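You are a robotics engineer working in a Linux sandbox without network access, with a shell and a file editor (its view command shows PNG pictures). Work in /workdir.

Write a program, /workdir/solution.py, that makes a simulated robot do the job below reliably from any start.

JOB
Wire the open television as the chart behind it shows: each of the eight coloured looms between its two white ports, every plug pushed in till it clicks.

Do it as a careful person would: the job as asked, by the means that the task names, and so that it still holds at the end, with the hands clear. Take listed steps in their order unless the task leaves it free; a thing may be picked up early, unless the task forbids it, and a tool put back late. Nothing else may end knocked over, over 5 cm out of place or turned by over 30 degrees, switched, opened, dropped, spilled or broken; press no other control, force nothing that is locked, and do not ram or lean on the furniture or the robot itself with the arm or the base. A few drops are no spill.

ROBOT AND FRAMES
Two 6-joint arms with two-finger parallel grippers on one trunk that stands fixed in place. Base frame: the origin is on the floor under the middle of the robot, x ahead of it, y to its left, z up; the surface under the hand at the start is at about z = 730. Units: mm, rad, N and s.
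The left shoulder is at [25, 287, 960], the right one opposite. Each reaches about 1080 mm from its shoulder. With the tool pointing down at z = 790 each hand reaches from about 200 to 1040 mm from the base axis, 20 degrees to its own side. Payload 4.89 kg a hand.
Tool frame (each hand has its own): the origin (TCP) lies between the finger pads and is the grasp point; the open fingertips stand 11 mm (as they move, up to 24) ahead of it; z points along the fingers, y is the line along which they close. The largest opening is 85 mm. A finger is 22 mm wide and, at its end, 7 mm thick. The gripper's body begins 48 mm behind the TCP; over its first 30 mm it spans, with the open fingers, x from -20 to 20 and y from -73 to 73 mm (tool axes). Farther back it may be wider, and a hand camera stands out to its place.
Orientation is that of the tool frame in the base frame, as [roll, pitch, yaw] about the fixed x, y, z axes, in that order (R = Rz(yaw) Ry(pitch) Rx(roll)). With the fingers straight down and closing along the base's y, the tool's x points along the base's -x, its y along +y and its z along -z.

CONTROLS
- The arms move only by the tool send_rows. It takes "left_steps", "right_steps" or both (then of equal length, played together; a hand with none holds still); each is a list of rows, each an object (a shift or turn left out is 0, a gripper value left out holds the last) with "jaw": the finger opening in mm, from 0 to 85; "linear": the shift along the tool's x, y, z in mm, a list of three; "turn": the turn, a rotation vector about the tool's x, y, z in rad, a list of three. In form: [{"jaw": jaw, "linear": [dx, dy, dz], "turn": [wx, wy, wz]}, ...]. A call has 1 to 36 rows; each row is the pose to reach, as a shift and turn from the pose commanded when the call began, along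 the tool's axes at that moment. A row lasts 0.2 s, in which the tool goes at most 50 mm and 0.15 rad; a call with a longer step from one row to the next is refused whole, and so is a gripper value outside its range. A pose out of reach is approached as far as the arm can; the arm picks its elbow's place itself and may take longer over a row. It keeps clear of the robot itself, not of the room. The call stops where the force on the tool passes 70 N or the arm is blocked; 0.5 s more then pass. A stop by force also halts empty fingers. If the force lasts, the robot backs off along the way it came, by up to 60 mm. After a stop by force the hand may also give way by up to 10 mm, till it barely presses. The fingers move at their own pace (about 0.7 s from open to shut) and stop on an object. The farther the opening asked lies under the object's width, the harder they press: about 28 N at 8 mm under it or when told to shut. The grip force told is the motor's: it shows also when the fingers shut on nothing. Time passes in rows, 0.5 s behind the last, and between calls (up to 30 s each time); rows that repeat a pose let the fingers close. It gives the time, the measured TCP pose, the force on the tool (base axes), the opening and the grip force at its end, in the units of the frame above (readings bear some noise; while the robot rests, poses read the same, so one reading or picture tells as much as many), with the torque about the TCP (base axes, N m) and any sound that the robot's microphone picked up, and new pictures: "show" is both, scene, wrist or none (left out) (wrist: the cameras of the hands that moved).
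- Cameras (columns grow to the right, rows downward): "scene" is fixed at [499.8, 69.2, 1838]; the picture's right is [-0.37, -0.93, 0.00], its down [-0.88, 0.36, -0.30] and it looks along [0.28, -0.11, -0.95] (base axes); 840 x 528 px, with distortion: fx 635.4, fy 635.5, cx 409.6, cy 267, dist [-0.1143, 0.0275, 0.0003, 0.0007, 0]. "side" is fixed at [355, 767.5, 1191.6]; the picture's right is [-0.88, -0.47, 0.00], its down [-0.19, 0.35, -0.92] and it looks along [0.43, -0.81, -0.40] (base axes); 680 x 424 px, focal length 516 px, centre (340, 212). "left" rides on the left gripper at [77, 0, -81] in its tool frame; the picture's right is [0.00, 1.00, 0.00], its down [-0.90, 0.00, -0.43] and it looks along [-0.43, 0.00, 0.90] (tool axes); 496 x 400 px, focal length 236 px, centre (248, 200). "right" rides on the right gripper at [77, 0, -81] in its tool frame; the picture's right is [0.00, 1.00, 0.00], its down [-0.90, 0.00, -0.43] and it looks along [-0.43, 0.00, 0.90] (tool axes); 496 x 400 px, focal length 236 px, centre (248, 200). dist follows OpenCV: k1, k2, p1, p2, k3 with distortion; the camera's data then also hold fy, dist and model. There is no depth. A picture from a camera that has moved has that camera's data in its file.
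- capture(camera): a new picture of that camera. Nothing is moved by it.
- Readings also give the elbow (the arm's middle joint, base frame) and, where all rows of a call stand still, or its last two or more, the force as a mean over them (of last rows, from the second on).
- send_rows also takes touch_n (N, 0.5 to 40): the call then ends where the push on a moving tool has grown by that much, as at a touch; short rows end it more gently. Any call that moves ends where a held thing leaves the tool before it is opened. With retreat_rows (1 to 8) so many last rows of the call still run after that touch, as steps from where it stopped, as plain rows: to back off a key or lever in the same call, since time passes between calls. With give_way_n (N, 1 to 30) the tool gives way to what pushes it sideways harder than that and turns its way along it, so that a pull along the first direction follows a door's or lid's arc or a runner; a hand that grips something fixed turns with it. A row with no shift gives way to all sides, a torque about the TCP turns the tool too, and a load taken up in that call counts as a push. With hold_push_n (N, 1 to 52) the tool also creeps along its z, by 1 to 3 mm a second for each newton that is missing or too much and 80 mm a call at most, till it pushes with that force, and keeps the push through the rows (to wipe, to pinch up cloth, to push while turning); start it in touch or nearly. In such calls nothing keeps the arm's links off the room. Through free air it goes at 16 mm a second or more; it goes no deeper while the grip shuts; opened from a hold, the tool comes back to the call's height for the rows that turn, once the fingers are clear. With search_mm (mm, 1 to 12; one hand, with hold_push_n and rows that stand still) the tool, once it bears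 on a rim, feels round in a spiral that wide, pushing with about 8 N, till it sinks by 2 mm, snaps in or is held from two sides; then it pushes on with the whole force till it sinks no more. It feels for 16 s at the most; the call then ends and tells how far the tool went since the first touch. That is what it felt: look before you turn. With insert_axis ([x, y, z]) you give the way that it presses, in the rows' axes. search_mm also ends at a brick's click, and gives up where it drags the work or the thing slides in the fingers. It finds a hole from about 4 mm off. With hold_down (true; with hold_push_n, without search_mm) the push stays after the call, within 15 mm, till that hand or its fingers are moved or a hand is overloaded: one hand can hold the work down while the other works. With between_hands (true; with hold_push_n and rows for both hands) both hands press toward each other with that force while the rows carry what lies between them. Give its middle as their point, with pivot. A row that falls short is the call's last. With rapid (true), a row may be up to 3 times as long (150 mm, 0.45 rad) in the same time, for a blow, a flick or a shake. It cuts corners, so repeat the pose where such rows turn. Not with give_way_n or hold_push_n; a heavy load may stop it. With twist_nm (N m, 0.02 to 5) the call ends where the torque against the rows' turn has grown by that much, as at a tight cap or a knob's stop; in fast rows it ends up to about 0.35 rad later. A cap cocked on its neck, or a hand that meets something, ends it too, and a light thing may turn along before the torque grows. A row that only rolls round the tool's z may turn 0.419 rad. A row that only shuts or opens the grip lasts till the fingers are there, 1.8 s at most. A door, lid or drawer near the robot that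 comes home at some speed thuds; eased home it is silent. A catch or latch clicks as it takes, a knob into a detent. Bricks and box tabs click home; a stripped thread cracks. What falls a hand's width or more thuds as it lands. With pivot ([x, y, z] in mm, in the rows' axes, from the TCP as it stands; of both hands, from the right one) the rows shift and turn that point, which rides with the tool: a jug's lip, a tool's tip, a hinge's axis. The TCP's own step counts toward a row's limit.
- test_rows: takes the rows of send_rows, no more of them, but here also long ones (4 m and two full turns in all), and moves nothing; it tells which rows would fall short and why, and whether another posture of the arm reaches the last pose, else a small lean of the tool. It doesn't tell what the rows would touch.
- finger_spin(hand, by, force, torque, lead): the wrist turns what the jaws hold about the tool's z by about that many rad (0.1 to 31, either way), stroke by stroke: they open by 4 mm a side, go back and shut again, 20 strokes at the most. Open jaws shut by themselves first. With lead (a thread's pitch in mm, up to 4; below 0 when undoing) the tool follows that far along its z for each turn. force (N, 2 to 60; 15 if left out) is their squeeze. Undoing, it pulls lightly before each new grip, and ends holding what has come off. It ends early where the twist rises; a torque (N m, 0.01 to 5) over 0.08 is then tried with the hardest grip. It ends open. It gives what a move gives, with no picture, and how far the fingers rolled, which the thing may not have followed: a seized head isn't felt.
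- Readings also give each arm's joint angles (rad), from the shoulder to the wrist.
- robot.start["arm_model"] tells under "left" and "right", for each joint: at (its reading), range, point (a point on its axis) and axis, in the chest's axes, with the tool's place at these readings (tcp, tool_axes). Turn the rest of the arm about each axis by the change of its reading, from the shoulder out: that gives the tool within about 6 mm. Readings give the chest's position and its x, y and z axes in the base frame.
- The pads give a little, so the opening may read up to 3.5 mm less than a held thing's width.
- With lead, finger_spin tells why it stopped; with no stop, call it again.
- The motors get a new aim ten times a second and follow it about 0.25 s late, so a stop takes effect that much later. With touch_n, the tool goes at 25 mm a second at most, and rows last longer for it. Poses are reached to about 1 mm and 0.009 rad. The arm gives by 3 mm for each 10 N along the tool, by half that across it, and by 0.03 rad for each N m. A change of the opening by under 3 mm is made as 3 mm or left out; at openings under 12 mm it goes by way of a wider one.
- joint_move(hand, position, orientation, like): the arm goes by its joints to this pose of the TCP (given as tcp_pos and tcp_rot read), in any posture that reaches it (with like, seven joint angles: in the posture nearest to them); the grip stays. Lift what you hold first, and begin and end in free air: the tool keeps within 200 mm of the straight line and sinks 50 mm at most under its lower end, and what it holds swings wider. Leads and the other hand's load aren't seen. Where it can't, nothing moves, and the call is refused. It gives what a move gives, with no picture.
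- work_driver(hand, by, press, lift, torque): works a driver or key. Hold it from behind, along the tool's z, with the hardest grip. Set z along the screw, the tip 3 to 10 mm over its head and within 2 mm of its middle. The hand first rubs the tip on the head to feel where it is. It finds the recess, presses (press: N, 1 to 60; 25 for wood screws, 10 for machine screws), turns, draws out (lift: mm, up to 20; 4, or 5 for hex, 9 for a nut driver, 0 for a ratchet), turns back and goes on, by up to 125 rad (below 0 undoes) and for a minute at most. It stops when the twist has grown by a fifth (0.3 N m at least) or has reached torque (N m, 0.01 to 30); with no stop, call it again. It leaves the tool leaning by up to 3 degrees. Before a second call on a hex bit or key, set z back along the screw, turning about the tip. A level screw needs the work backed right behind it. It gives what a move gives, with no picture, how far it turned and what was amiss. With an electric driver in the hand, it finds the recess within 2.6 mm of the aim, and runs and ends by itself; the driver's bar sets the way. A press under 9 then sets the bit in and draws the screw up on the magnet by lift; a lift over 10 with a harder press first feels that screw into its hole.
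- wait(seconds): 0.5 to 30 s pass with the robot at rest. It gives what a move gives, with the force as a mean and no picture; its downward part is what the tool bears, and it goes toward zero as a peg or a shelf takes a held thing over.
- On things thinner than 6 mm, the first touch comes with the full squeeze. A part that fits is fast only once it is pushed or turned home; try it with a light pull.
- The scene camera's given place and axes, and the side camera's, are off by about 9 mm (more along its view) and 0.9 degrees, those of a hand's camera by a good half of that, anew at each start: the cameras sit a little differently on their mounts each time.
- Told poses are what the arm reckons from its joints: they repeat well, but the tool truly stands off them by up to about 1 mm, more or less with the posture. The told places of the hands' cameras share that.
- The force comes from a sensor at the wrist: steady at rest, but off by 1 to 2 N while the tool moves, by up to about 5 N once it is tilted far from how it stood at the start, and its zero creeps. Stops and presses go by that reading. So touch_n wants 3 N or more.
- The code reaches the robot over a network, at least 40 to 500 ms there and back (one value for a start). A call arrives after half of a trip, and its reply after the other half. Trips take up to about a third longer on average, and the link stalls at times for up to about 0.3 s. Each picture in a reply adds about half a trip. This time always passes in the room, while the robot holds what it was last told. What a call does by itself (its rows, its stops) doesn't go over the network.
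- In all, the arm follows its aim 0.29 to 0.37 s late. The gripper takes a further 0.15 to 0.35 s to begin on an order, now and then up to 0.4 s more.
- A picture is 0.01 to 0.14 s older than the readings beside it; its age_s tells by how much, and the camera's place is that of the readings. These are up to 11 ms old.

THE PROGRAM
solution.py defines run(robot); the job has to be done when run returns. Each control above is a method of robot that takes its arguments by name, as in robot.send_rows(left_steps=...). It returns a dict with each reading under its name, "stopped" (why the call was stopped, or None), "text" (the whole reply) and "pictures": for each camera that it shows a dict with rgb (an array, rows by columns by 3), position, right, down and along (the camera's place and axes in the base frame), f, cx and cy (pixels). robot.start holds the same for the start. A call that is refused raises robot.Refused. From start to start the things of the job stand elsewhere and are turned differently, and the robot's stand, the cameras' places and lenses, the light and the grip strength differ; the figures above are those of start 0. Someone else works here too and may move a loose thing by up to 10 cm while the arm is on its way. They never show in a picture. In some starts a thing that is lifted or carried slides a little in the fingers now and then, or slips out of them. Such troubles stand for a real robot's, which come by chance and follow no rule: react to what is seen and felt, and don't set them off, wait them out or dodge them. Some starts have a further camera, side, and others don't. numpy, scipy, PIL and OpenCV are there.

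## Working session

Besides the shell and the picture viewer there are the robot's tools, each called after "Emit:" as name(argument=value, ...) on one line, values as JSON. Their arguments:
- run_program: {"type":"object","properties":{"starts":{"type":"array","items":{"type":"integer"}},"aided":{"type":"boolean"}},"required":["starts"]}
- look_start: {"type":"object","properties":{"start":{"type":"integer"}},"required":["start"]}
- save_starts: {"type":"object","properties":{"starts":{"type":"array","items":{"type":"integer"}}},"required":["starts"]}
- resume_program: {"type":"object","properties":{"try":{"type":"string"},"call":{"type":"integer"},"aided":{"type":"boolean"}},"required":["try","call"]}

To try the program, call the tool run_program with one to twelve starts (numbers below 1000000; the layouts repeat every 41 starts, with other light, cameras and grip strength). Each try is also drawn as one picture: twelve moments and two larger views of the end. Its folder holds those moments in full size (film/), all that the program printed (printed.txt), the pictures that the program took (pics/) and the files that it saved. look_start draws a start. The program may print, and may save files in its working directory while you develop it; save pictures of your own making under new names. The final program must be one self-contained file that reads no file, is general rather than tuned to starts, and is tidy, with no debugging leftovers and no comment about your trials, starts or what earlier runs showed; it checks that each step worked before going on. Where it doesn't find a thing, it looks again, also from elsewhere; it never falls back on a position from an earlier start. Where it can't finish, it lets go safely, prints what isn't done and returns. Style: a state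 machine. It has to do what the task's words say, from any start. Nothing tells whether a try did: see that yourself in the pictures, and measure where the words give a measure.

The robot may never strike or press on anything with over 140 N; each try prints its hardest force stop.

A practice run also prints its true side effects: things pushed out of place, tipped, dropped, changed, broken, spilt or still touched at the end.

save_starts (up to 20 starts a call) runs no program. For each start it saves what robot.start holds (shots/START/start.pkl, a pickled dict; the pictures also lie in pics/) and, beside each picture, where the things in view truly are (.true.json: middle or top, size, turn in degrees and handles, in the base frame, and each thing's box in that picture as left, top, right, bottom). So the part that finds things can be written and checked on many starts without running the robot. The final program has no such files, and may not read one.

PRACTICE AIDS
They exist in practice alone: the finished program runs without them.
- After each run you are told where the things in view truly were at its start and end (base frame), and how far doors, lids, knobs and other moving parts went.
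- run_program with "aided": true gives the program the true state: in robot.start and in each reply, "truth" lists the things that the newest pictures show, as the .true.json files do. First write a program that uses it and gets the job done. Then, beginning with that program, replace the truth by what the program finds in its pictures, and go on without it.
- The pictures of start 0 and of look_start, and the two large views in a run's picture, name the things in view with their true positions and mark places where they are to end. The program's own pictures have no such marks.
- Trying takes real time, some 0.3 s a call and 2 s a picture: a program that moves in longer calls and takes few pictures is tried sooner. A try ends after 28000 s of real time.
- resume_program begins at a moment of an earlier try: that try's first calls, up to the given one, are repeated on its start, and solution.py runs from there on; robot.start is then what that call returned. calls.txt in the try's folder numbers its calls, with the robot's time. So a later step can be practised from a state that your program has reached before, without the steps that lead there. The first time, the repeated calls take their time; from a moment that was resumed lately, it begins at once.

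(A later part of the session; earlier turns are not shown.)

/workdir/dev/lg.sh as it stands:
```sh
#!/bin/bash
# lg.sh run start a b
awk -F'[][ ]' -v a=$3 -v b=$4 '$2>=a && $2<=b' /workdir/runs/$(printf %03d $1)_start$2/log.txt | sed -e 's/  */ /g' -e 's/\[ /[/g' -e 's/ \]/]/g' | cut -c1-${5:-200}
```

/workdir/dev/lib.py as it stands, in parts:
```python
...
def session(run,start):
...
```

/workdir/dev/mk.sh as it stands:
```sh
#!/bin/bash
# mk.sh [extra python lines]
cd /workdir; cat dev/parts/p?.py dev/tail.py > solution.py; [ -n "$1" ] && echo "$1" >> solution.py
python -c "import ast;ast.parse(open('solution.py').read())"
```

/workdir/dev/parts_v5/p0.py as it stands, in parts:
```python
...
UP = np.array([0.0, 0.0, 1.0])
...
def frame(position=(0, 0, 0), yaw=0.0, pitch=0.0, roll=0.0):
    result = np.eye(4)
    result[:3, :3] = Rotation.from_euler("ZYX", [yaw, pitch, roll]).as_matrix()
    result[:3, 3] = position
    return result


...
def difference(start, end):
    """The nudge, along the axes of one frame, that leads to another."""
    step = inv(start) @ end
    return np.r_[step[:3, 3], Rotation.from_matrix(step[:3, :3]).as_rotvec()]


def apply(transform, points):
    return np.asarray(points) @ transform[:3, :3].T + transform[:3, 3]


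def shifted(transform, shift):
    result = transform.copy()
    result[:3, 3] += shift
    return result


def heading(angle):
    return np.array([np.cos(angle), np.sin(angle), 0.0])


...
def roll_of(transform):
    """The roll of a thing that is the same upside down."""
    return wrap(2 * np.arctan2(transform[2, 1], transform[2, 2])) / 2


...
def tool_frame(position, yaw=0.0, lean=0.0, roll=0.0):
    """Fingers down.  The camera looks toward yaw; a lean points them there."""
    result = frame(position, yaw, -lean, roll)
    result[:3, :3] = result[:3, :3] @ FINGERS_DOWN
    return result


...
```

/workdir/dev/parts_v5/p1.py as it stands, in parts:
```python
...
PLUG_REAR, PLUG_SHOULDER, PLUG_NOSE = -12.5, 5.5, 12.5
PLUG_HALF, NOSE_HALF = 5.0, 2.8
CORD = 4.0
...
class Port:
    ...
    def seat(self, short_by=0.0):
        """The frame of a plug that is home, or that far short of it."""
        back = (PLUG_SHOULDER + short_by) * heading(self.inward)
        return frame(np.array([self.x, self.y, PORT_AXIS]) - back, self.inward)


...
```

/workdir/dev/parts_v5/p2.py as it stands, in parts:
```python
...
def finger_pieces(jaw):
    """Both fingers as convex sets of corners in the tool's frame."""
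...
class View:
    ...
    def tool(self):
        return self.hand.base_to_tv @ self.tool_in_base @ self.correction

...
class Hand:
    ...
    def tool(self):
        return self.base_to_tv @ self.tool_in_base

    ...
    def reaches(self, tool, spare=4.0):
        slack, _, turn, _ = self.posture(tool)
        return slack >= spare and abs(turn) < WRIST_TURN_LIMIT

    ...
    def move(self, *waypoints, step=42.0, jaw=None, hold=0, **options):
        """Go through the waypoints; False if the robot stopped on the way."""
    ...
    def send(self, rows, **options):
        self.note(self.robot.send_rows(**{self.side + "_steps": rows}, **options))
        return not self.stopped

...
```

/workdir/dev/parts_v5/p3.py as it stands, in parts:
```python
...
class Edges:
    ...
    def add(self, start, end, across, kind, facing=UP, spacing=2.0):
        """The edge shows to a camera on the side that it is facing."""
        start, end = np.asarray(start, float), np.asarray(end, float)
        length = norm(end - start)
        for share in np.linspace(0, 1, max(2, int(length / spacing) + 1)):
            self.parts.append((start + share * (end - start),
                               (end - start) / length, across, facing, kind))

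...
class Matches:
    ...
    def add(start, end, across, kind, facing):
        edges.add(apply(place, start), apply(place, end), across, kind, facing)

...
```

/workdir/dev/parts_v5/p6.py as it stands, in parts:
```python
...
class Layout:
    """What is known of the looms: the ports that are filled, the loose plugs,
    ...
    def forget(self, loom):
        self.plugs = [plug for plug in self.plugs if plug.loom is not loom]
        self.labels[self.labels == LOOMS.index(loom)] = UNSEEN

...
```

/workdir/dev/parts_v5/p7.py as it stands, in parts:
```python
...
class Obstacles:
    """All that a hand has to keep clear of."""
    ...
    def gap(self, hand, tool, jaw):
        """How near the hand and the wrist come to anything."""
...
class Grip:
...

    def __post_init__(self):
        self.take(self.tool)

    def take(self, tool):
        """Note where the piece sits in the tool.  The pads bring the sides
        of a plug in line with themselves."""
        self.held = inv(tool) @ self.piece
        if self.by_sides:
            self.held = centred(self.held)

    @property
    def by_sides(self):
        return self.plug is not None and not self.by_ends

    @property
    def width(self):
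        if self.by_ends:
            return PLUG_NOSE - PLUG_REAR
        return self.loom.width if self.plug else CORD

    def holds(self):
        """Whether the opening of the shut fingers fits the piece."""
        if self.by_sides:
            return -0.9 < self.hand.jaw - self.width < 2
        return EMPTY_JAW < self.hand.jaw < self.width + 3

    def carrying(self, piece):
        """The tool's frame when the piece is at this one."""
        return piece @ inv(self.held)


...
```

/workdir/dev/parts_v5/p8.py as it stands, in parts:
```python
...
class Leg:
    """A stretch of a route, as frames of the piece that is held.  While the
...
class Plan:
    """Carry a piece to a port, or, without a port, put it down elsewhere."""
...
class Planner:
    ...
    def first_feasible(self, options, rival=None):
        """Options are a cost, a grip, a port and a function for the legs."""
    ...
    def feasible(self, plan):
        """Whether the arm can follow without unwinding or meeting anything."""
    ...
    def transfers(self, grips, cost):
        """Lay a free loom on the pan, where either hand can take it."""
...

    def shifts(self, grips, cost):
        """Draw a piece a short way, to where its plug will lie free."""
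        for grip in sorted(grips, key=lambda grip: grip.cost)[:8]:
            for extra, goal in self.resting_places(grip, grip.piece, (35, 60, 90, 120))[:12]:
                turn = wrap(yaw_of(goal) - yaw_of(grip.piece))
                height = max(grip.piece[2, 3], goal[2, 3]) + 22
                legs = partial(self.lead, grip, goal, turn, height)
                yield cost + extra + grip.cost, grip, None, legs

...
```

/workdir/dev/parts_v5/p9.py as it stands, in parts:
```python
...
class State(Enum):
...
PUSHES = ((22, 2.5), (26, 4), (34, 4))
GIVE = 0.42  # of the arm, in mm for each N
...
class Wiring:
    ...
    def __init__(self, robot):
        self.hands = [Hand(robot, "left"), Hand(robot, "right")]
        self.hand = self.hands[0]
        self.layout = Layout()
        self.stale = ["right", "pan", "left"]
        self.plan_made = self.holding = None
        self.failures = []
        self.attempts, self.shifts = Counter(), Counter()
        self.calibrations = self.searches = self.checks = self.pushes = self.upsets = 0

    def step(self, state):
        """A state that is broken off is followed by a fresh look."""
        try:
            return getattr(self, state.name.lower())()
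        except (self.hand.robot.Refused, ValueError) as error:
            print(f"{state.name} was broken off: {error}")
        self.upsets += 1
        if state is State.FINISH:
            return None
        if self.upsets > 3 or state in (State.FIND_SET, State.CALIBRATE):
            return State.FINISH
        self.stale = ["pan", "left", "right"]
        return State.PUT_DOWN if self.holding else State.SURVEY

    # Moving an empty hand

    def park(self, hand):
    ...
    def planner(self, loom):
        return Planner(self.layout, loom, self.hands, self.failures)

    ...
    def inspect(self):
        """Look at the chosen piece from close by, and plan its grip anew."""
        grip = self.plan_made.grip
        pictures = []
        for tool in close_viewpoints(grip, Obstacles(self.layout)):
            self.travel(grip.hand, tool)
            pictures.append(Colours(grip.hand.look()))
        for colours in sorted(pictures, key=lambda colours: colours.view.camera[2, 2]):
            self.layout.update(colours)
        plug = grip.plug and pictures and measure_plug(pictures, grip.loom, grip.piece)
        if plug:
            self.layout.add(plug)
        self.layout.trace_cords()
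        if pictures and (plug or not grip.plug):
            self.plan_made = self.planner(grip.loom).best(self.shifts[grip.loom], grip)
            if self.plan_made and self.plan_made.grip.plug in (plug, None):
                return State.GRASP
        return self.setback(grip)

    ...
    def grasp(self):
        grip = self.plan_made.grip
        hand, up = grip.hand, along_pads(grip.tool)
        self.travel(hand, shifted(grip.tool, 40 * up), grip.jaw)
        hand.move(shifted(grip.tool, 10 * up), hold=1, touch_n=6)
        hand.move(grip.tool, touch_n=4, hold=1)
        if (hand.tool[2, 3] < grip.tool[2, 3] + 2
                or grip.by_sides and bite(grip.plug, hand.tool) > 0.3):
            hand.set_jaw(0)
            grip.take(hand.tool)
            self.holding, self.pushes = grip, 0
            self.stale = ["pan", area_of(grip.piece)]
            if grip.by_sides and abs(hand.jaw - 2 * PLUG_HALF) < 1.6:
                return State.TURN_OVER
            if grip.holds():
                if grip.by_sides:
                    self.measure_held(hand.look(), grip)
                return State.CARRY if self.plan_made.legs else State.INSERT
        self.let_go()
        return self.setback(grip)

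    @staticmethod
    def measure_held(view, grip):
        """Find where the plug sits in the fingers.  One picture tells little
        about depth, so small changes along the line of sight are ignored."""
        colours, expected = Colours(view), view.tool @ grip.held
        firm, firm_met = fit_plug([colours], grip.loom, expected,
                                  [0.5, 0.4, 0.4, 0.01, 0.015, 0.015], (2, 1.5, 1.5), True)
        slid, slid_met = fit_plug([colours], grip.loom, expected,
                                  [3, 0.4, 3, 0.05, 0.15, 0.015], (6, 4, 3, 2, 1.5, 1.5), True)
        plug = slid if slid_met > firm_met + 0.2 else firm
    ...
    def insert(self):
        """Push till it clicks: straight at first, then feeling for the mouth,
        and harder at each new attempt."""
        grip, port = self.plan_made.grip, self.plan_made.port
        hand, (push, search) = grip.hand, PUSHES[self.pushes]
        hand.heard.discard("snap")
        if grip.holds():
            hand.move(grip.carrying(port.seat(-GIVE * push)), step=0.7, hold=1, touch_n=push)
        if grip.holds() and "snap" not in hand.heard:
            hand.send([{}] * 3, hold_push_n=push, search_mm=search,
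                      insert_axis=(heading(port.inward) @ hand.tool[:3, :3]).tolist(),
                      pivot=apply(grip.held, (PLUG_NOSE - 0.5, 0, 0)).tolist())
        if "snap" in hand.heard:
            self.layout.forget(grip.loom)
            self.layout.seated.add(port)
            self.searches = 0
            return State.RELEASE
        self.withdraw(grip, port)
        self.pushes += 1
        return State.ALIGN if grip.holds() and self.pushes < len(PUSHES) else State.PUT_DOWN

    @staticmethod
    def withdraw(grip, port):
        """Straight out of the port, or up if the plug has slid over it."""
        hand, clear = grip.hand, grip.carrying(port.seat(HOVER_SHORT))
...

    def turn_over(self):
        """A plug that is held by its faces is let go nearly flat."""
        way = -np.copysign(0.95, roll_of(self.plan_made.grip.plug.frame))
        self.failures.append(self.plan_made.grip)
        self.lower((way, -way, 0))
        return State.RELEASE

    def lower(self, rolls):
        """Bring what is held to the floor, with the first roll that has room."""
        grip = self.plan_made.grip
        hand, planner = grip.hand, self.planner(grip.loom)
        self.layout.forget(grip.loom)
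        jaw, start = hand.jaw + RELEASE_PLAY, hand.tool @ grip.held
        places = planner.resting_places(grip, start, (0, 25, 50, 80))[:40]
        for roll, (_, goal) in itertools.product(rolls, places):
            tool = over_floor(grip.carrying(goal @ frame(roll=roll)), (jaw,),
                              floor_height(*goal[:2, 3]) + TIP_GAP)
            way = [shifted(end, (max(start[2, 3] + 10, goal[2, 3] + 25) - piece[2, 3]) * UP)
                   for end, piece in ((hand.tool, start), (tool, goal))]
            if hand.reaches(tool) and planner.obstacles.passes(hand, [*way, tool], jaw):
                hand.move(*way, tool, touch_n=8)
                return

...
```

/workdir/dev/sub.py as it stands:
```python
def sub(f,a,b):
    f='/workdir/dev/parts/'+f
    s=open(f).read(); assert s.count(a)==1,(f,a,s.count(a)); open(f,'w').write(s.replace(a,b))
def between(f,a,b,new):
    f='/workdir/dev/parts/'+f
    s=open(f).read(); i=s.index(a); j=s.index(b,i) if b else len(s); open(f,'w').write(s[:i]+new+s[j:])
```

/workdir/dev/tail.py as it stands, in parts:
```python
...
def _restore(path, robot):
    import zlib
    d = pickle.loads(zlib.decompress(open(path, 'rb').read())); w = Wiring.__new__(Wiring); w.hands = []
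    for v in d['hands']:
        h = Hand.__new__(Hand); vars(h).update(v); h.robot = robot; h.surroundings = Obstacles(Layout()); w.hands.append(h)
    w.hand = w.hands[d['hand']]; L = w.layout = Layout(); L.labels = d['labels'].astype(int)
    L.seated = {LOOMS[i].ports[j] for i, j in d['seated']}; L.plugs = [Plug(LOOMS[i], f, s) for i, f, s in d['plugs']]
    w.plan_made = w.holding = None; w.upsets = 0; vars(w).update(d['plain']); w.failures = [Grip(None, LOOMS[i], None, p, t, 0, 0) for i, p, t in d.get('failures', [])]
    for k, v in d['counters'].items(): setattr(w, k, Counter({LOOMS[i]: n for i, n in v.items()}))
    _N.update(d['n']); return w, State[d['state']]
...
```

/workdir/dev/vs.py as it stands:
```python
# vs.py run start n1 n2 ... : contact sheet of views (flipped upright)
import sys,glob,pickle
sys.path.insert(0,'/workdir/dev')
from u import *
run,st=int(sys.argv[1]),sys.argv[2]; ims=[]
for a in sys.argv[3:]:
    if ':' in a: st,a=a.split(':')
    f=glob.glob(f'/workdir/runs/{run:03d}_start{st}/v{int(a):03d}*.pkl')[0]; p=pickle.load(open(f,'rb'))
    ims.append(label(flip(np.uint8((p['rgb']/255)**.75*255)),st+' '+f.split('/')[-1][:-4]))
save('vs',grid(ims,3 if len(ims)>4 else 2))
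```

```bash
cd /workdir/dev; python - <<'E'
from sub import *
# insertion
between('p9.py','''        hand.heard.discard("snap")
''','''    @staticmethod
    def withdraw''','''        hand.heard.discard("snap")
        if grip.holds():
            hand.move(grip.carrying(port.seat(-GIVE * push)), step=push / 32, hold=1, touch_n=push)
        in_line = norm(difference(port.seat(), hand.tool @ grip.held)[1:3]) < 4.5
        if grip.holds() and in_line and "snap" not in hand.heard:
            hand.send([{}] * 3, hold_push_n=push, search_mm=search,
                      insert_axis=(heading(port.inward) @ hand.tool[:3, :3]).tolist(),
                      pivot=apply(grip.held, (PLUG_NOSE - 0.5, 0, 0)).tolist())
        if "snap" in hand.heard:
            self.layout.forget(grip.loom)
            self.layout.seated.add(port)
            self.searches = 0
            return State.RELEASE
        self.withdraw(grip, port)
        self.pushes += 1
        again = grip.holds() and in_line and self.pushes < len(PUSHES)
        return State.ALIGN if again else State.PUT_DOWN

''')
# second thoughts
sub('p9.py','''        """Look at the chosen piece from close by, and plan its grip anew."""
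        grip = self.plan_made.grip
''','''        """Look at the chosen piece from close by, and plan its grip anew.
        If that turns out much harder, all ways are weighed once more."""
        grip, expected = self.plan_made.grip, self.plan_made.cost
''')
sub('p9.py','''                return State.GRASP
''','''                self.in_doubt = self.plan_made.cost > expected + 3 and not self.in_doubt
                return State.PLAN if self.in_doubt else State.GRASP
''')
sub('p9.py','''        self.failures = []
''','''        self.in_doubt = False
        self.failures, self.twists = [], {}
''')
sub('p9.py','''            if grip.by_sides and abs(hand.jaw - 2 * PLUG_HALF) < 1.6:
''','''            if grip.holds_askew():
''')
between('p9.py','    def turn_over(self):','    def lower(','''    def turn_over(self):
        """A plug that is held askew is let go nearly flat.  Its cord may
        twist it back, so each attempt goes the other way round."""
        grip = self.plan_made.grip
        last = self.twists.get(grip.loom, np.copysign(0.95, roll_of(grip.plug.frame)))
        self.twists[grip.loom] = -last
        self.failures.append(grip)
        grip.width = grip.hand.jaw
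        plan = self.planner(grip.loom).overturning(grip, (-last, last))
        if plan:
            self.plan_made = plan
            return State.CARRY
        self.lower((-last, last, 0))
        return State.RELEASE

''')
sub('p9.py','''                hand.move(*way, tool, touch_n=8)
''','''                hand.move(*way, touch_n=15)
                hand.move(tool, touch_n=8)
''')
sub('p7.py','''    def __post_init__(self):
        self.take(self.tool)
''','''    def __post_init__(self):
        self.width = (PLUG_NOSE - PLUG_REAR if self.by_ends
                      else self.loom.width if self.plug else CORD)
        self.take(self.tool)
''')
sub('p7.py','''    @property
    def width(self):
        if self.by_ends:
            return PLUG_NOSE - PLUG_REAR
        return self.loom.width if self.plug else CORD

''','')
sub('p7.py','''    def carrying(self, piece):''','''    def holds_askew(self):
        """Whether the fingers have shut on a plug's faces, or on the edges of
        one that lay tipped."""
        if not self.by_sides:
            return False
        tipped = abs(self.tool[:3, 1] @ self.plug.frame[:3, 1]) < 0.87
        widest = self.width + 3 if tipped else 2 * PLUG_HALF
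        return 2 * PLUG_HALF - 1.6 < self.hand.jaw < widest + 1.6

    def carrying(self, piece):''')
sub('p8.py','''    def shifts(self, grips, cost):''','''    def overturning(self, grip, rolls):
        """A transfer in which the loom is rolled over while it hangs."""
        def rolled(legs, roll):
            lift, travel, down = legs()
            frames = [shifted(piece, 9 * UP) @ frame(roll=roll) for piece in down.frames]
            return [lift, Leg(travel.frames + frames[:1], True), Leg(frames)]

        return self.first_feasible((cost, grip, None, partial(rolled, legs, roll))
                                   for cost, _, _, legs in self.transfers([grip], 0)
                                   for roll in rolls)

    def shifts(self, grips, cost):''')
E
sed -i 's/w.upsets = 0; vars/w.upsets = 0; w.in_doubt = False; w.twists = {}; vars/' tail.py
./lg.sh 20 123 50 100 170 | grep -v "view\|held"; ls ../runs/020_start56/s03* ../runs/020_start43/s03[6-9]* ../runs/020_start43/s04[0-3]*
```

```text
[50 101s] !! INJECTED DROP [-58. -132. 1072.] 0.0
[50 101s] !! 50:CARRY>RELEASE(green)
[50 101s] RELEASE 0 
[51 103s] l 4 [-58.2 -132.3 1072.2] [-82.7 11.3 15.1] F [-0.6 0.5 -0.3] jaw 12.0 
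[52 104s] l 2 [-69.1 -134.2 1115.8] [-82.7 11.3 15.1] F [-0.2 -0. -0.7] jaw 12.0 
[52 104s] SURVEY 0 ['pan', 'left', 'right']
[63 126s] plugs brown[127. 482.]1.9 brown[-40. 452.]1.8 red[41. 261.]1.8 red[-142. 308.]1.8 pink[59. 411.]1.8 pink[-128. 384.]1.6 orange[8. -463.]1.9 orange[-157. -372.]1
[63 126s] PLAN 0 
[63 126s] plan green l plug [-64.5 -1.7 765.][-6.1 0. 0.] tool[-186. 0. 0.] jaw26 b0.70 gc0.0 -> SPK L lay92 c0.4
[63 126s] INSPECT 0 
[69 140s] measured ('[-63.2 -9.6 768.2][-7.1 -0.5 64.6]', 1.55, '')
[69 140s] plan green l plug [-63.2 -9.6 768.2][-7.1 -0.5 -0.] tool[-187. -0. 0.] jaw26 b0.23 gc5.0 -> SPK L lay92 c5.4
[69 140s] GRASP 0 
[70 146s] l 2 [-71.6 -8.7 827.5] [-187.1 -0.5 -0.1] F [-0. 0.1 -0.3] jaw 25.6 
[71 148s] l 3 touch6 [-72.1 -8.8 797.5] [-187.1 -0.5 -0.1] F [-0.3 0.8 -0.2] jaw 25.6 
[72 150s] l 2 touch4 [-71.9 -8.7 786.3] [-187.1 -0.5 -0.1] F [-0.1 -0.2 0.2] jaw 25.6 
[73 152s] l 4 [-71.9 -8.6 786.3] [-187. -0. 0.1] F [-0.3 -0. 0.3] jaw 10.0 
[73 152s] !! 73:GRASP>TURN_OVER(green)
[73 152s] TURN_OVER 0 
[74 156s] l 14 touch8 [-27.8 -20.9 788.2] [-187.4 -0.1 54.4] F [2.3 -1.9 0.1] jaw 10.0 
[74 156s] RELEASE 0 
[75 158s] l 4 [-27.8 -20.9 788.3] [-187.4 -0.1 54.4] F [2.4 -2.2 0.5] jaw 16.0 
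[76 160s] l 3 [-23. 15.7 814.5] [-187.3 -0.1 54.4] F [2.5 -2.3 0.] jaw 16.0 
[76 160s] SURVEY 0 ['pan', 'pan']
[79 167s] plugs brown[127. 482.]1.9 brown[-40. 452.]1.8 red[41. 261.]1.8 red[-142. 308.]1.8 pink[59. 411.]1.8 pink[-128. 384.]1.6 orange[8. -463.]1.9 orange[-157. -372.]1
[79 167s] PLAN 0 
[79 167s] plan green l plug [-19.4 -24.1 765.][-14.5 -0. 0.] tool[-194. -0. 0.] jaw26 b0.70 gc0.0 -> SPK L lay92 c0.4
[79 167s] INSPECT 0 
[84 178s] measured ('[-20.7 -24.3 767.6][-13.2 -1.9 76.]', 1.5, '')
[84 178s] plan green l plug [-20.7 -24.3 767.6][-13.2 -1.9 -0.] tool[-193. -2. 0.] jaw26 b0.08 gc5.0 -> SPK L lay92 c5.4
[84 178s] GRASP 0 
[85 183s] l 3 [-30. -22.8 826.7] [-193.4 -2.1 0.1] F [0.5 0. -0.1] jaw 26.0 
[86 185s] l 2 touch6 [-29.5 -22.4 796.6] [-193. -2. 0.1] F [-0.5 -0.1 0.4] jaw 26.0 
[87 187s] l 2 touch4 [-29.5 -22.4 786.1] [-193.4 -1.9 0.1] F [-0.2 0.2 0.8] jaw 26.0 
[88 189s] l 4 [-29.5 -22.4 786.1] [-193.4 -1.9 0.1] F [-0.3 0.3 0.6] jaw 10.0 
[88 189s] !! 88:GRASP>TURN_OVER(green)
[88 189s] TURN_OVER 0 
[89 192s] l 5 touch8 [-29.1 -22.5 786.6] [-193.4 0.1 -0.3] F [-1.1 0.2 2.5] jaw 10.0 
[89 192s] RELEASE 0 
[90 194s] l 4 [-29.1 -22.5 785.6] [-193.4 0.1 -0.3] F [-0.3 0.1 0.3] jaw 16.0 
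[91 195s] l 3 [-29.2 -22.5 830.] [-193.4 0.1 -0.3] F [-0.1 0.1 -0.3] jaw 16.0 
[91 195s] SURVEY 0 ['pan', 'pan']
[94 202s] plugs brown[127. 482.]1.9 brown[-40. 452.]1.8 red[41. 261.]1.8 red[-142. 308.]1.8 pink[59. 411.]1.8 pink[-128. 384.]1.6 orange[8. -463.]1.9 orange[-157. -372.]1
[94 202s] PLAN 0 
[94 202s] plan green r plug [-20. -24. 765.][-18.8 -0. 0.] tool[-19. 0. 0.] jaw26 b0.70 gc1.2 -> SPK L lay92 c1.6
[94 202s] INSPECT 0 
[99 214s] measured ('[-21.4 -23.8 767.6][-15.8 -0.3 82.9]', 1.36, '')
[99 214s] plan green r plug [-21.4 -23.8 767.6][-15.8 -0.3 -0.] tool[-16. 0. -0.] jaw26 b0.00 gc6.2 -> SPK L lay92 c6.6
[99 214s] GRASP 0 
[100 219s] r 2 [-29.9 -21.4 827.] [-15.9 0.5 0.1] F [-0. 0.3 -0.3] jaw 25.2 
../runs/020_start43/s0387_SURVEY.pk
../runs/020_start43/s0389_PLAN.pk
../runs/020_start43/s0394_SURVEY.pk
../runs/020_start43/s0396_PLAN.pk
../runs/020_start43/s0406_SURVEY.pk
../runs/020_start43/s0408_PLAN.pk
../runs/020_start43/s0420_SURVEY.pk
../runs/020_start43/s0422_PLAN.pk
../runs/020_start43/s0435_SURVEY.pk
../runs/020_start43/s0438_PLAN.pk
../runs/020_start56/s0311_SURVEY.pk
../runs/020_start56/s0314_PLAN.pk
../runs/020_start56/s0354_SURVEY.pk
../runs/020_start56/s0360_PLAN.pk
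../runs/020_start56/s0360_SURVEY.pk
../runs/020_start56/s0367_PLAN.pk
../runs/020_start56/s0379_SURVEY.pk
../runs/020_start56/s0381_PLAN.pk
../runs/020_start56/s0392_SURVEY.pk
../runs/020_start56/s0394_PLAN.pk
```

```bash
cd /workdir/dev; python - <<'E'
from sub import *
sub('p9.py','''                self.stale = ["pan", "left", "right"]
                return State.RELEASE
            if not arrived:
                return State.PUT_DOWN
''','''                self.stale = ["pan", "left", "right"]
            if not (arrived and grip.holds()):
                return State.PUT_DOWN
''')
E
./mk.sh "RESUME='/workdir/runs/020_start123/s0063_PLAN.pk'; STOP = lambda w, state: _N['t']>700 or len(w.layout.seated)>=2 and state is State.SURVEY"
```

```text
(no output)
```

Emit:
resume_program(try="020_start123", call=63, aided=true)

```text
start 123: the program ran to its end; ended at 380 s after 84 calls; force stops 0; side effects: none; picture: runs/021_start123/film.png
truly, at the start (base frame, mm): red loom middle [734.0, 220.0, 732.0]; red plug middle [643.0, 243.0, 735.0], turned 75.0 degrees; red plug middle [825.0, 196.0, 735.0], turned -105.0 degrees; orange loom middle [709.0, -483.0, 732.0]; orange plug middle [627.0, -438.0, 735.0], turned 61.0 degrees; orange plug middle [792.0, -528.0, 735.0], turned -119.0 degrees; pink loom middle [750.0, 332.0, 732.0]; pink plug middle [657.0, 318.0, 735.0], turned 98.0 degrees; pink plug middle [844.0, 345.0, 735.0], turned -82.0 degrees; brown loom middle [828.0, 402.0, 732.0]; brown plug middle [745.0, 387.0, 735.0], turned 100.0 degrees; brown plug middle [911.0, 417.0, 735.0], turned -80.0 degrees; blue loom middle [920.0, -361.0, 732.0]; blue plug middle [836.0, -319.0, 735.0], turned 65.0 degrees; blue plug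 middle [1003.0, -405.0, 735.0], turned -118.0 degrees; green loom middle [867.0, 303.0, 732.0]
truly, at the end (base frame, mm): red loom middle [734.0, 220.0, 732.0]; red plug middle [643.0, 243.0, 735.0], turned 75.0 degrees; red plug middle [825.0, 196.0, 735.0], turned -105.0 degrees; orange loom middle [709.0, -483.0, 732.0]; orange plug middle [627.0, -438.0, 735.0], turned 61.0 degrees; orange plug middle [792.0, -528.0, 735.0], turned -119.0 degrees; pink loom middle [750.0, 332.0, 732.0]; pink plug middle [657.0, 318.0, 735.0], turned 98.0 degrees; pink plug middle [844.0, 345.0, 735.0], turned -82.0 degrees; brown loom middle [828.0, 402.0, 732.0]; brown plug middle [745.0, 387.0, 735.0], turned 100.0 degrees; brown plug middle [911.0, 417.0, 735.0], turned -80.0 degrees; blue loom middle [920.0, -361.0, 732.0]; blue plug middle [836.0, -319.0, 735.0], turned 65.0 degrees; blue plug middle [1003.0, -405.0, 735.0], turned -118.0 degrees; green loom middle [737.0, -70.0, 766.0]
seated 2 sim 380s real 310s cpu 28s 69:INSPECT>PLAN(green) 79:GRASP>TURN_OVER(green) 79:TURN_OVER>CARRY(green) 82:shift(green) 90:INSPECT>PLAN(green) 99:GRASP>TURN_OVER(green) 99:TURN_OVER>CARRY(green) 103:shift(green)
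```

```bash
cd /workdir/dev; ./lg.sh 21 123 63 125 170 | grep -v "held\|plugs"; python vs.py 21 123 $(grep -A1 -E "SURVEY [0-9]" ../runs/021_start123/log.txt | grep view | awk '{print $4}' | head -4)
```

```text
[63 126s] PLAN 0 
[63 126s] plan green l plug [-64.5 -1.7 765.][-6.1 0. 0.] tool[-186. 0. 0.] jaw26 b0.70 gc0.0 -> SPK L lay92 c0.4
[63 126s] INSPECT 0 
[67 137s] view 25 l [-138. 6. 832.]
[69 139s] view 26 l [-45. -4. 821.]
[69 139s] measured ('[-63.2 -9.6 768.5][-6.7 -0.4 64.2]', 1.65, '')
[69 139s] !! 69:INSPECT>PLAN(green)
[69 139s] PLAN 0 
[69 139s] plan green r plug [-50. -162.5 765.][-27.1 0. 0.] tool[-27. -0. 0.] jaw26 b0.70 gc0.0 -> SPK L lay92 c0.4
[69 139s] INSPECT 0 
[73 154s] view 27 r [19. -196. 837.]
[75 156s] view 28 r [-64. -155. 826.]
[75 156s] measured ('[-48.2 -170.4 769.7][-17.7 16.7 -83.9]', 1.53, '')
[75 156s] plan green r plug [-48.2 -170.4 769.7][-17.7 16.7 0.] tool[-18. -17. 0.] jaw26 b0.00 gc5.0 -> SPK L lay92 c5.4
[75 156s] GRASP 0 
[76 162s] r 4 [-51.2 -169.4 830.1] [-17.5 -17.1 -0.2] F [0.8 0.4 -0.8] jaw 25.6 
[77 164s] r 2 touch6 [-50.7 -169.2 800.2] [-18.1 -16.6 0.1] F [0.5 0.4 -0.3] jaw 25.6 
[78 165s] r 2 touch4 [-50.4 -170.1 790.5] [-17.6 -16.6 0.1] F [0.7 -0.5 0.1] jaw 25.6 
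[79 167s] r 4 [-50.4 -170.2 790.5] [-17.6 -16.6 0.1] F [0.5 -0.4 -0.1] jaw 10.0 
[79 167s] !! 79:GRASP>TURN_OVER(green)
[79 167s] TURN_OVER 0 
[79 167s] !! 79:TURN_OVER>CARRY(green)
[79 167s] CARRY 0 
[80 170s] r 12 [-64.2 -86.1 1024.6] [-17.7 -0.2 -0.1] F [-0.1 -0.1 0.] jaw 10.0 
[81 177s] r 29 [-44.1 -166.2 1045.6] [90.5 1.2 31.4] F [0.5 0.1 -1.] jaw 10.0 
[82 193s] r 18 touch9 [-42.9 82.3 787.5] [91.7 8.1 29.6] F [0.5 0. -0.4] jaw 10.0 
[82 193s] !! 82:shift(green)
[82 193s] RELEASE 0 
[83 195s] r 4 [-42.8 82.4 788.4] [91.7 8.1 29.6] F [0.4 0.1 2.] jaw 16.0 
[84 197s] r 3 [-35.4 80. 826.] [91.7 8.1 29.6] F [0.3 -0.1 -1.4] jaw 16.0 
[84 197s] SURVEY 0 ['pan', 'pan']
[86 201s] view 29 r [-1. -0. 890.]
[86 201s] PLAN 0 
[86 201s] plan green r plug [-56.4 95.7 765.][90. 0. 0.] tool[90. -0. 0.] jaw26 b0.70 gc0.0 -> MAIN lay-88 c0.4
[86 201s] INSPECT 0 
[88 206s] view 30 r [-57. 172. 836.]
[90 208s] view 31 r [-58. 80. 824.]
[90 208s] measured ('[-58.3 93.3 768.3][92.1 14. -85.7]', 1.47, '')
[90 208s] !! 90:INSPECT>PLAN(green)
[90 208s] PLAN 0 
[90 208s] plan green r plug [-73.5 -170. 765.][-119.1 -0. 0.] tool[-119. 0. -6.] jaw26 b0.62 gc0.4 -> MAIN lay-88 c0.8
[90 208s] INSPECT 0 
[93 220s] view 32 r [-103. -241. 836.]
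[95 222s] view 33 r [-60. -159. 825.]
[95 222s] measured ('[-73.3 -167.1 768.][-123.7 -0.6 -88.3]', 1.54, '')
[95 222s] plan green r plug [-73.3 -167.1 768.][-123.7 -0.6 0.] tool[-124. -9. 0.] jaw20 b0.00 gc5.6 -> MAIN lay-88 c6.0
[95 222s] GRASP 0 
[96 228s] r 3 [-68.8 -161.6 827.1] [-123.9 -9.1 -0.] F [0.6 -0.2 -0.2] jaw 20.4 
[97 230s] r 3 touch6 [-69.3 -161.6 797.6] [-123.9 -9.1 -0.] F [0.9 0.1 0.3] jaw 20.4 
[98 231s] r 2 touch4 [-69.9 -161. 788.] [-123.4 -9.5 0.2] F [0.7 -0.1 -0.1] jaw 20.4 
[99 233s] r 4 [-69.7 -160.9 787.1] [-123.4 -9.5 0.2] F [0.4 0.1 0.3] jaw 10.0 
[99 233s] !! 99:GRASP>TURN_OVER(green)
[99 233s] TURN_OVER 0 
[99 233s] !! 99:TURN_OVER>CARRY(green)
[99 233s] CARRY 0 
[100 237s] r 15 [-58.3 18.9 1024.6] [-123.9 -10.1 -0.3] F [0. -0.1 -0.5] jaw 10.0 
[101 244s] r 29 [-35.7 -164.3 1072.7] [36.6 -10.2 -0.1] F [0.1 0.7 -0.9] jaw 10.0 
[102 247s] r 15 [-19.7 -164.2 1045.9] [94.7 -6.1 23.1] F [0.2 0.4 -1.2] jaw 10.0 
[103 264s] r 18 touch9 [-20.5 82.7 787.5] [97.2 2.2 21.6] F [-0.2 0.1 2.7] jaw 10.0 
[103 264s] !! 103:shift(green)
[103 264s] RELEASE 0 
[104 266s] r 4 [-20.5 82.7 787.4] [97.1 2.2 21.5] F [0.1 0.2 2.4] jaw 16.0 
[105 267s] r 3 [-16.4 80.4 828.2] [97.1 2.2 21.5] F [-0.4 -0.2 -0.8] jaw 16.0 
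[105 267s] SURVEY 0 ['pan', 'pan']
[107 271s] view 34 r [0. 0. 890.]
[107 271s] PLAN 0 
[107 271s] plan green l plug [-21.2 94. 765.][112.7 0. 0.] tool[-67. 0. 0.] jaw20 b0.70 gc0.5 -> SPK L lay92 c0.9
[107 271s] INSPECT 0 
[110 280s] view 35 l [5. 24. 832.]
[112 283s] view 36 l [-28. 112. 822.]
[112 283s] measured ('[-21.8 94.6 766.6][107.5 11.2 1.8]', 1.87, '')
[112 283s] plan green l plug [-21.8 94.6 766.6][107.5 11.2 -0.] tool[-72. 11. 0.] jaw26 b0.78 gc0.0 -> SPK L lay92 c0.4
[112 283s] GRASP 0 
[113 286s] l 5 [-20.6 89.4 827.] [-72.7 11.4 0.3] F [-0. 0.2 -0.5] jaw 25.2 
[114 288s] l 3 touch6 [-20.1 90.2 796.1] [-72. 10.9 -0.3] F [0.3 -0.2 -0.2] jaw 25.2 
[115 290s] l 2 touch4 [-19.8 89.9 788.] [-72.5 11.4 -0.3] F [0. -0.4 -0.1] jaw 25.2 
[116 292s] l 4 [-20.1 89.8 786.9] [-72.7 11.4 0.2] F [0.4 -0.2 0.] jaw 12.8 
[117 292s] view 37 l [-20. 90. 787.]
[117 292s] CARRY 0 
[118 296s] l 14 [-9.5 -96.8 1021.] [-73.4 10.3 9.7] F [-0.2 -0.2 -0.4] jaw 12.8 
[119 300s] l 18 [-59.6 -161.7 1072.4] [-89.7 12.4 16.2] F [0.6 -0.1 -0.5] jaw 12.8 
[120 320s] l 36 touch9 [-69.1 96.1 814.8] [-7.3 -0.2 0.3] F [0.2 -0.6 0.] jaw 13.2 
[121 322s] l 5 touch9 [-71. 95.4 806.5] [0.2 -0. 0.] F [-0. 0.1 0.] jaw 13.2 
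[121 322s] ALIGN 0 
[122 322s] view 38 l [-71. 95. 807.]
[122 322s] register [0.51 -0.18 -0.1 0.06 0.05 0.02] 69 0.84
[123 324s] l 2 touch6 [-70.9 95.4 793.] [0.5 0.3 0.2] F [-0.1 0.2 -0.1] jaw 13.2 
[124 325s] l 2 [-73.4 96.5 792.] [0.5 -0.2 -0.] F [-0.1 -0.4 -0.5] jaw 13.2 
[124 325s] INSERT 0 
[125 331s] l 28 touch22 [-82.5 96.4 793.1] [0.7 0.9 0.5] F [5.1 -0.7 0.4] jaw 13.2 snap the force on the tool changed by as much as was as
[125 331s] RELEASE 1 
```

View /workdir/v/vs.png

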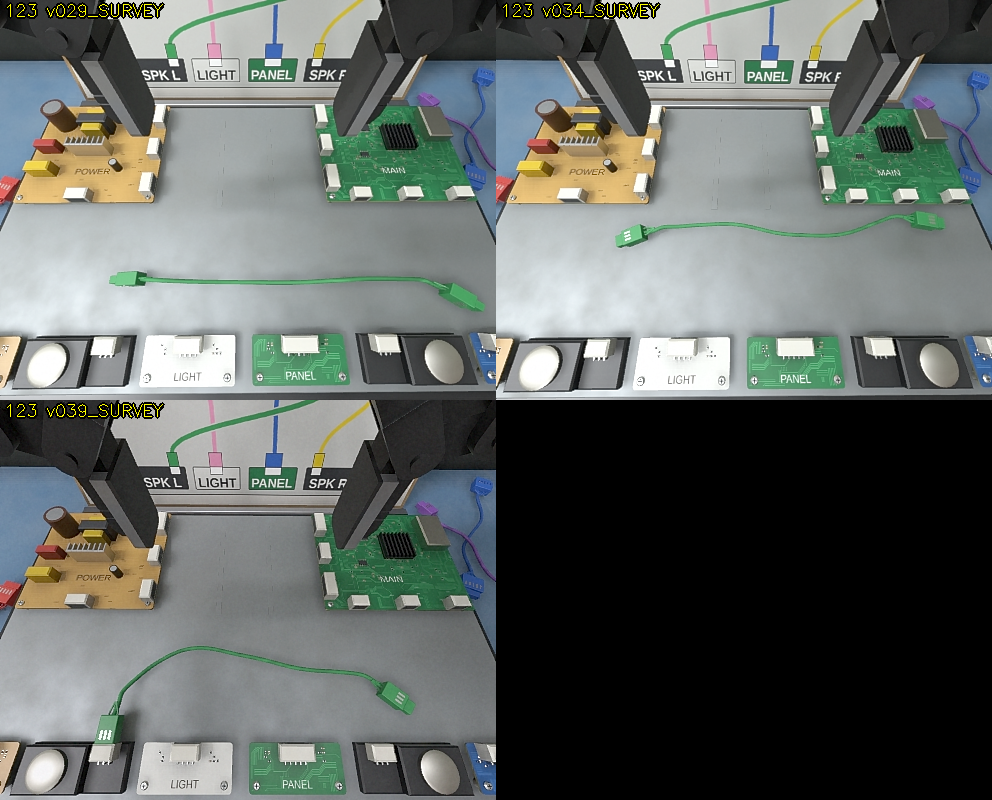

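```bash
cd /workdir/dev; python - <<'E'
from sub import *
between('p8.py','    def overturning(','    def shifts(','''    def overturning(self, grip, rolls):
        """A transfer in which the loom is rolled over while it hangs."""
        transfers = sorted(self.transfers([grip], 0), key=lambda option: option[0])
        for (cost, _, _, legs), roll in itertools.product(transfers, rolls):
            lift, travel, down = legs()
            frames = [shifted(piece, 9 * UP) @ frame(roll=roll) for piece in down.frames]
            plan = Plan(grip, [lift, Leg(travel.frames + frames[:1], True), Leg(frames)],
                        None, cost)
            if (all(grip.hand.reaches(grip.carrying(piece)) for piece in frames)
                    and self.feasible(plan)):
                return plan
        return None

''')
E
./mk.sh "RESUME='/workdir/runs/020_start123/s0063_PLAN.pk'; STOP = lambda w, state: _N['t']>700 or len(w.layout.seated)>=1 and state is State.SURVEY"
```

```text
(no output)
```

Emit:
resume_program(try="020_start123", call=63, aided=true)

```text
start 123: the program ran to its end; ended at 415 s after 90 calls; force stops 0; side effects: none; picture: runs/022_start123/film.png
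truly, at the start (base frame, mm): red loom middle [734.0, 220.0, 732.0]; red plug middle [643.0, 243.0, 735.0], turned 75.0 degrees; red plug middle [825.0, 196.0, 735.0], turned -105.0 degrees; orange loom middle [709.0, -483.0, 732.0]; orange plug middle [627.0, -438.0, 735.0], turned 61.0 degrees; orange plug middle [792.0, -528.0, 735.0], turned -119.0 degrees; pink loom middle [750.0, 332.0, 732.0]; pink plug middle [657.0, 318.0, 735.0], turned 98.0 degrees; pink plug middle [844.0, 345.0, 735.0], turned -82.0 degrees; brown loom middle [828.0, 402.0, 732.0]; brown plug middle [745.0, 387.0, 735.0], turned 100.0 degrees; brown plug middle [911.0, 417.0, 735.0], turned -80.0 degrees; blue loom middle [920.0, -361.0, 732.0]; blue plug middle [836.0, -319.0, 735.0], turned 65.0 degrees; blue plug middle [1003.0, -405.0, 735.0], turned -118.0 degrees; green loom middle [867.0, 303.0, 732.0]
truly, at the end (base frame, mm): red loom middle [734.0, 220.0, 732.0]; red plug middle [643.0, 243.0, 735.0], turned 75.0 degrees; red plug middle [825.0, 196.0, 735.0], turned -105.0 degrees; orange loom middle [709.0, -483.0, 732.0]; orange plug middle [627.0, -438.0, 735.0], turned 61.0 degrees; orange plug middle [792.0, -528.0, 735.0], turned -119.0 degrees; pink loom middle [750.0, 332.0, 732.0]; pink plug middle [657.0, 318.0, 735.0], turned 98.0 degrees; pink plug middle [844.0, 345.0, 735.0], turned -82.0 degrees; brown loom middle [828.0, 402.0, 732.0]; brown plug middle [745.0, 387.0, 735.0], turned 100.0 degrees; brown plug middle [911.0, 417.0, 735.0], turned -80.0 degrees; blue loom middle [920.0, -361.0, 732.0]; blue plug middle [836.0, -319.0, 735.0], turned 65.0 degrees; blue plug middle [1003.0, -405.0, 735.0], turned -118.0 degrees; green loom middle [735.0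, -66.0, 764.0]
seated 1 sim 415s real 387s cpu 33s 69:INSPECT>PLAN(green) 79:GRASP>TURN_OVER(green) 79:TURN_OVER>CARRY(green) 82:CARRY>PUT_DOWN(green) 93:INSPECT>PLAN(green) 102:GRASP>TURN_OVER(green) 102:TURN_OVER>CARRY(green) 105:CARRY>PUT_DOWN(green) 115:INSPECT>PLAN(green) 123:GRASP>TURN_OVER(green) 123:TURN_OVER>CARRY(green) 127:CARRY>PUT_DOWN(green)
```

```bash
cd /workdir/dev; ./lg.sh 22 123 79 100 170 | grep -v "held\|plugs"; ./mk.sh "RESUME='/workdir/runs/020_start56/s0367_PLAN.pk'; STOP = lambda w, state: _N['t']>2600"
```

```text
[79 168s] r 4 [-50.4 -169.2 790.5] [-17. -16.7 0.3] F [0.5 0.1 -0.6] jaw 10.0 
[79 168s] !! 79:GRASP>TURN_OVER(green)
[79 168s] TURN_OVER 0 
[79 168s] !! 79:TURN_OVER>CARRY(green)
[79 168s] CARRY 0 
[80 171s] r 12 [-64.7 -86.9 1024.2] [-17.1 0.1 0.1] F [0.4 0.1 -0.4] jaw 10.0 
[81 177s] r 28 [-51.1 166.2 1046.1] [-89.7 0.3 54.3] F [-0.7 0.2 0.8] jaw 10.0 
[82 193s] r 19 touch9 [-51.1 -80.9 794.5] [-90.3 -0.4 54.5] F [-0.7 -0.2 2.1] jaw 10.0 the force on the tool changed by as much as was as
[82 193s] !! 82:CARRY>PUT_DOWN(green)
[82 193s] PUT_DOWN 0 
[83 197s] r 12 touch15 [-35.5 -80.4 813.3] [-90.2 0.2 -0.1] F [-0.1 0.1 -0.1] jaw 10.0 
[84 198s] r 2 touch8 [-35.3 -80.7 786.6] [-90.2 0.2 0.] F [-1.4 -0.2 3.7] jaw 10.0 
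[84 198s] RELEASE 0 
[85 200s] r 4 [-35.4 -80.6 785.8] [-90.2 0.2 0.] F [-0. 0.6 0.5] jaw 16.0 
[86 202s] r 3 [-35.5 -80.6 830.] [-90.2 0.2 0.] F [0.1 -0.1 -0.8] jaw 16.0 
[86 202s] SURVEY 0 ['pan', 'pan']
[88 205s] view 29 r [-0. -0. 891.]
[88 205s] PLAN 0 
[88 205s] plan green l plug [-33.8 -90.4 765.][-87.7 -0. 0.] tool[92. -0. 0.] jaw26 b0.70 gc0.0 -> SPK L lay92 c0.4
[88 205s] INSPECT 0 
[91 215s] view 30 l [19. -27. 819.]
[93 218s] view 31 l [-93. -32. 820.]
[93 218s] measured ('[-35.2 -87.3 767.9][-90.2 14.2 90.5]', 1.47, '')
[93 218s] !! 93:INSPECT>PLAN(green)
[93 218s] PLAN 0 
[93 218s] plan green l plug [-7.4 172.7 765.][54.4 -0. 0.] tool[-126. -10. 0.] jaw18 b0.52 gc2.5 -> SPK L lay92 c2.9
[93 218s] INSPECT 0 
[96 231s] view 32 l [-56. 103. 818.]
[98 233s] view 33 l [4. 190. 846.]
[98 233s] measured ('[-9.1 170. 766.4][45.7 0.7 -86.8]', 1.5, '')
[98 233s] plan green l plug [-9.1 170. 766.4][45.7 0.7 0.] tool[-134. -18. 0.] jaw20 b0.00 gc6.5 -> SPK L lay92 c6.9
[98 233s] GRASP 0 
[99 239s] l 3 [-19.8 159.2 827.5] [-134.5 -18. -0.1] F [-0.8 0.4 -0.1] jaw 20.4 
[100 241s] l 3 touch6 [-19.5 158.3 797.3] [-134.4 -18.4 0.1] F [-1. -0.3 0.] jaw 20.4 
```

Emit:
resume_program(try="020_start56", call=367, aided=true)

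```text
start 56: the program ran to its end; ended at 2031 s after 354 calls; force stops 0; side effects: none; picture: runs/023_start56/film.png
truly, at the start (base frame, mm): red loom middle [952.0, 135.0, 732.0]; red plug middle [858.0, 125.0, 735.0], turned 96.0 degrees; red plug middle [1045.0, 145.0, 735.0], turned -84.0 degrees; orange loom middle [774.0, -532.0, 732.0]; orange plug middle [683.0, -555.0, 735.0], turned 105.0 degrees; orange plug middle [865.0, -507.0, 735.0], turned -75.0 degrees; pink loom middle [830.0, 215.0, 733.0]; pink plug middle [740.0, 190.0, 737.0], turned 105.0 degrees; pink plug middle [921.0, 242.0, 735.0], turned -74.0 degrees; brown loom middle [795.0, 366.0, 732.0]; brown plug middle [729.0, 314.0, 735.0], turned 128.0 degrees; brown plug middle [862.0, 417.0, 735.0], turned -52.0 degrees; blue loom middle [945.0, -378.0, 732.0]; blue plug middle [852.0, -393.0, 735.0], turned 99.0 degrees; blue plug middle [1038.0, -363.0, 735.0], turned -81.0 degrees; green loom middle [806.0, 184.0, 732.0]
truly, at the end (base frame, mm): red loom middle [955.0, -104.0, 767.0]; red plug middle [941.0, -184.0, 773.0], turned 180.0 degrees; red plug middle [941.0, -36.0, 773.0], turned -1.0 degrees; orange loom middle [914.0, -103.0, 768.0]; orange plug middle [899.0, -36.0, 774.0], turned 1.0 degrees; orange plug middle [903.0, -184.0, 774.0], turned 180.0 degrees; pink loom middle [822.0, -85.0, 768.0]; pink plug middle [743.0, -75.0, 774.0], turned 89.0 degrees; pink plug middle [859.0, -36.0, 773.0], turned -1.0 degrees; brown loom middle [790.0, 55.0, 768.0]; brown plug middle [837.0, 35.0, 773.0], turned -90.0 degrees; brown plug middle [743.0, 72.0, 773.0], turned 90.0 degrees; blue loom middle [818.0, -135.0, 769.0]; blue plug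 middle [865.0, -184.0, 774.0], turned 180.0 degrees; blue plug middle [743.0, -152.0, 773.0], turned 90.0 degrees; green loom middle [798.0, -115.0, 767.0]
seated 16 sim 2031s real 1121s cpu 110s 372:INSPECT>PLAN(yellow) 380:GRASP>TURN_OVER(yellow) 380:TURN_OVER>CARRY(yellow) 384:CARRY>PUT_DOWN(yellow) 394:INSPECT>PLAN(yellow) 402:GRASP>TURN_OVER(yellow) 412:INSPECT>PLAN(yellow) 420:GRASP>TURN_OVER(yellow) 420:TURN_OVER>CARRY(yellow) 423:CARRY>PUT_DOWN(yellow) 433:INSPECT>PLAN(yellow) 442:GRASP>TURN_OVER(yellow) 442:TURN_OVER>CARRY(yellow) 445:CARRY>PUT_DOWN(yellow) 455:INSPECT>PLAN(yellow) 465:shift(yellow) 519:shift(red) 538:shift(red) 584:CARRY>PUT_DOWN(red) 636:PLAN>SURVEY(orange)
```

```bash
cd /workdir/dev; grep -A1 "TURN_OVER>CARRY" -A6 ../runs/02[23]*/log.txt | grep "touch9" | cut -c1-170; cat > t1.py <<'E'
from lib import *
H,view=session(20,123); O=Obstacles(Layout())
for z in (794.5,790,786):
    T=tool_frame((-51.1,-80.9,z),*np.radians([-90.3,-0.4,54.5])); print(z,O.gap(H['right'],T,10))
    for p in finger_pieces(10):
        q=apply(T,p); i=q[:,2].argmin()
        if z==794.5: print('  ',q[i].round())
E
python t1.py; ./lg.sh 23 56 394 412 170 | grep -v "held\|plugs"
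```

```text
../runs/022_start123/log.txt-[82 193s]     r 19 touch9 [-51.1 -80.9 794.5] [-90.3  -0.4  54.5] F [-0.7 -0.2  2.1] jaw 10.0  the force on the tool changed by as much as wa
../runs/022_start123/log.txt-[105 271s]     l 21 touch9 [-51.5 104.2 796.1] [-74.2 -10.7  56.1] F [-1.7 -1.4  1.4] jaw 10.0  the force on the tool changed by as much as w
../runs/022_start123/log.txt-[127 338s]     l 19 touch9 [-49.  -81.3 793.8] [ 90.   -0.5 -53.9] F [-0.8 -1.1  0. ] jaw 10.0  the force on the tool changed by as much as w
../runs/023_start56/log.txt-[384 1106s]     r 14 touch9 [-51.4 -51.2 794. ] [ 90.   -0.3 -54.2] F [0.8 0.7 2.8] jaw 10.1  the force on the tool changed by as much as was 
../runs/023_start56/log.txt-[423 1214s]     r 14 touch9 [-49.7 -50.9 794. ] [-90.1   0.1  54.4] F [ 1.8 -0.4  1.9] jaw 10.1  the force on the tool changed by as much as w
../runs/023_start56/log.txt-[445 1283s]     r 14 touch9 [-51.  -52.1 793.7] [-89.8  -0.2  54.1] F [0.5 0.  1.2] jaw 10.1  the force on the tool changed by as much as was 
794.5 5.959646553823304
   [-39. -92. 770.]
   [-49. -92. 771.]
   [-61. -92. 776.]
   [-89. -97. 779.]
   [-89. -97. 779.]
   [-29. -92. 785.]
   [-36. -92. 790.]
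   [-46. -92. 797.]
   [-58. -93. 805.]
   [-66. -97. 811.]
790 5.912328477270854
786 3.1866745100974185
[394 1127s] view 110 r [-44. 72. 815.]
[394 1127s] measured ('[-32.6 51.1 766.5][109.2 2.5 35.9]', 1.54, '')
[394 1127s] !! 394:INSPECT>PLAN(yellow)
[394 1127s] PLAN 8 
[394 1127s] plan yellow r plug [-61. -104.7 765.][-124.4 0. 0.] tool[56. 0. -0.] jaw26 b0.47 gc0.5 -> SPK R lay-148 c0.7
[394 1127s] INSPECT 8 
[396 1136s] view 111 r [-17. -50. 826.]
[398 1138s] view 112 r [-70. -127. 815.]
[398 1138s] measured ('[-60.9 -101.1 767.7][-131.6 10.5 87.2]', 1.49, '')
[398 1138s] plan yellow r plug [-60.9 -101.1 767.7][-131.6 10.5 0.] tool[48. 40. -0.] jaw26 b0.27 gc6.3 -> SPK R lay-148 c7.6
[398 1138s] GRASP 8 
[399 1145s] r 9 [-60.6 -100.5 825.8] [48.3 40.1 0.2] F [-0.1 -0.3 -0.6] jaw 25.9 
[400 1148s] r 3 touch6 [-60.4 -101.3 796.3] [48.6 40.4 -0.1] F [-0.4 -1.7 -0.2] jaw 25.9 
[401 1149s] r 2 touch4 [-60.5 -100.5 786.3] [48.6 40.4 -0.1] F [0. -0.2 0.2] jaw 25.9 
[402 1152s] r 4 [-60.5 -100.5 786.2] [48.6 40.4 -0.1] F [-0.4 -0.3 0.4] jaw 10.1 
[402 1152s] !! 402:GRASP>TURN_OVER(yellow)
[402 1152s] TURN_OVER 8 
[403 1156s] r 11 touch15 [-48.4 -132.7 815.3] [23.2 16.8 58.2] F [-1.4 -0.3 -1.6] jaw 10.1 
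[404 1158s] r 2 touch8 [-48. -132.5 793.6] [23.2 16.9 57.7] F [-0.2 -1.1 -1.4] jaw 10.1 the force on the tool changed by as much as was as
[404 1158s] RELEASE 8 
[405 1160s] r 4 [-47.9 -132.4 794.6] [23.5 17. 58.] F [-2.1 -0.4 0.8] jaw 15.7 
[406 1161s] r 2 [-19.9 -157.5 820.1] [23.6 17. 58.2] F [-0.7 -0.1 -2.3] jaw 16.0 
[406 1161s] SURVEY 8 ['pan', 'pan']
[408 1164s] view 113 r [1. -0. 890.]
[408 1164s] PLAN 8 
[408 1164s] plan yellow r plug [-28.1 42.4 765.][106.4 -0. 0.] tool[-74. -0. 0.] jaw26 b0.47 gc0.5 -> SPK R lay-148 c0.7
[408 1164s] INSPECT 8 
[410 1170s] view 114 r [-13. -26. 825.]
[412 1172s] view 115 r [-40. 64. 815.]
[412 1172s] measured ('[-29.3 41.8 766.5][104.7 3.7 42.5]', 1.63, '')
[412 1172s] !! 412:INSPECT>PLAN(yellow)
[412 1172s] PLAN 8 
[412 1172s] plan yellow r plug [-74.2 -112.1 765.][-130.3 0. 0.] tool[-130. -0. 0.] jaw20 b0.70 gc0.4 -> MAIN lay-100 c3.0
[412 1172s] INSPECT 8 
```

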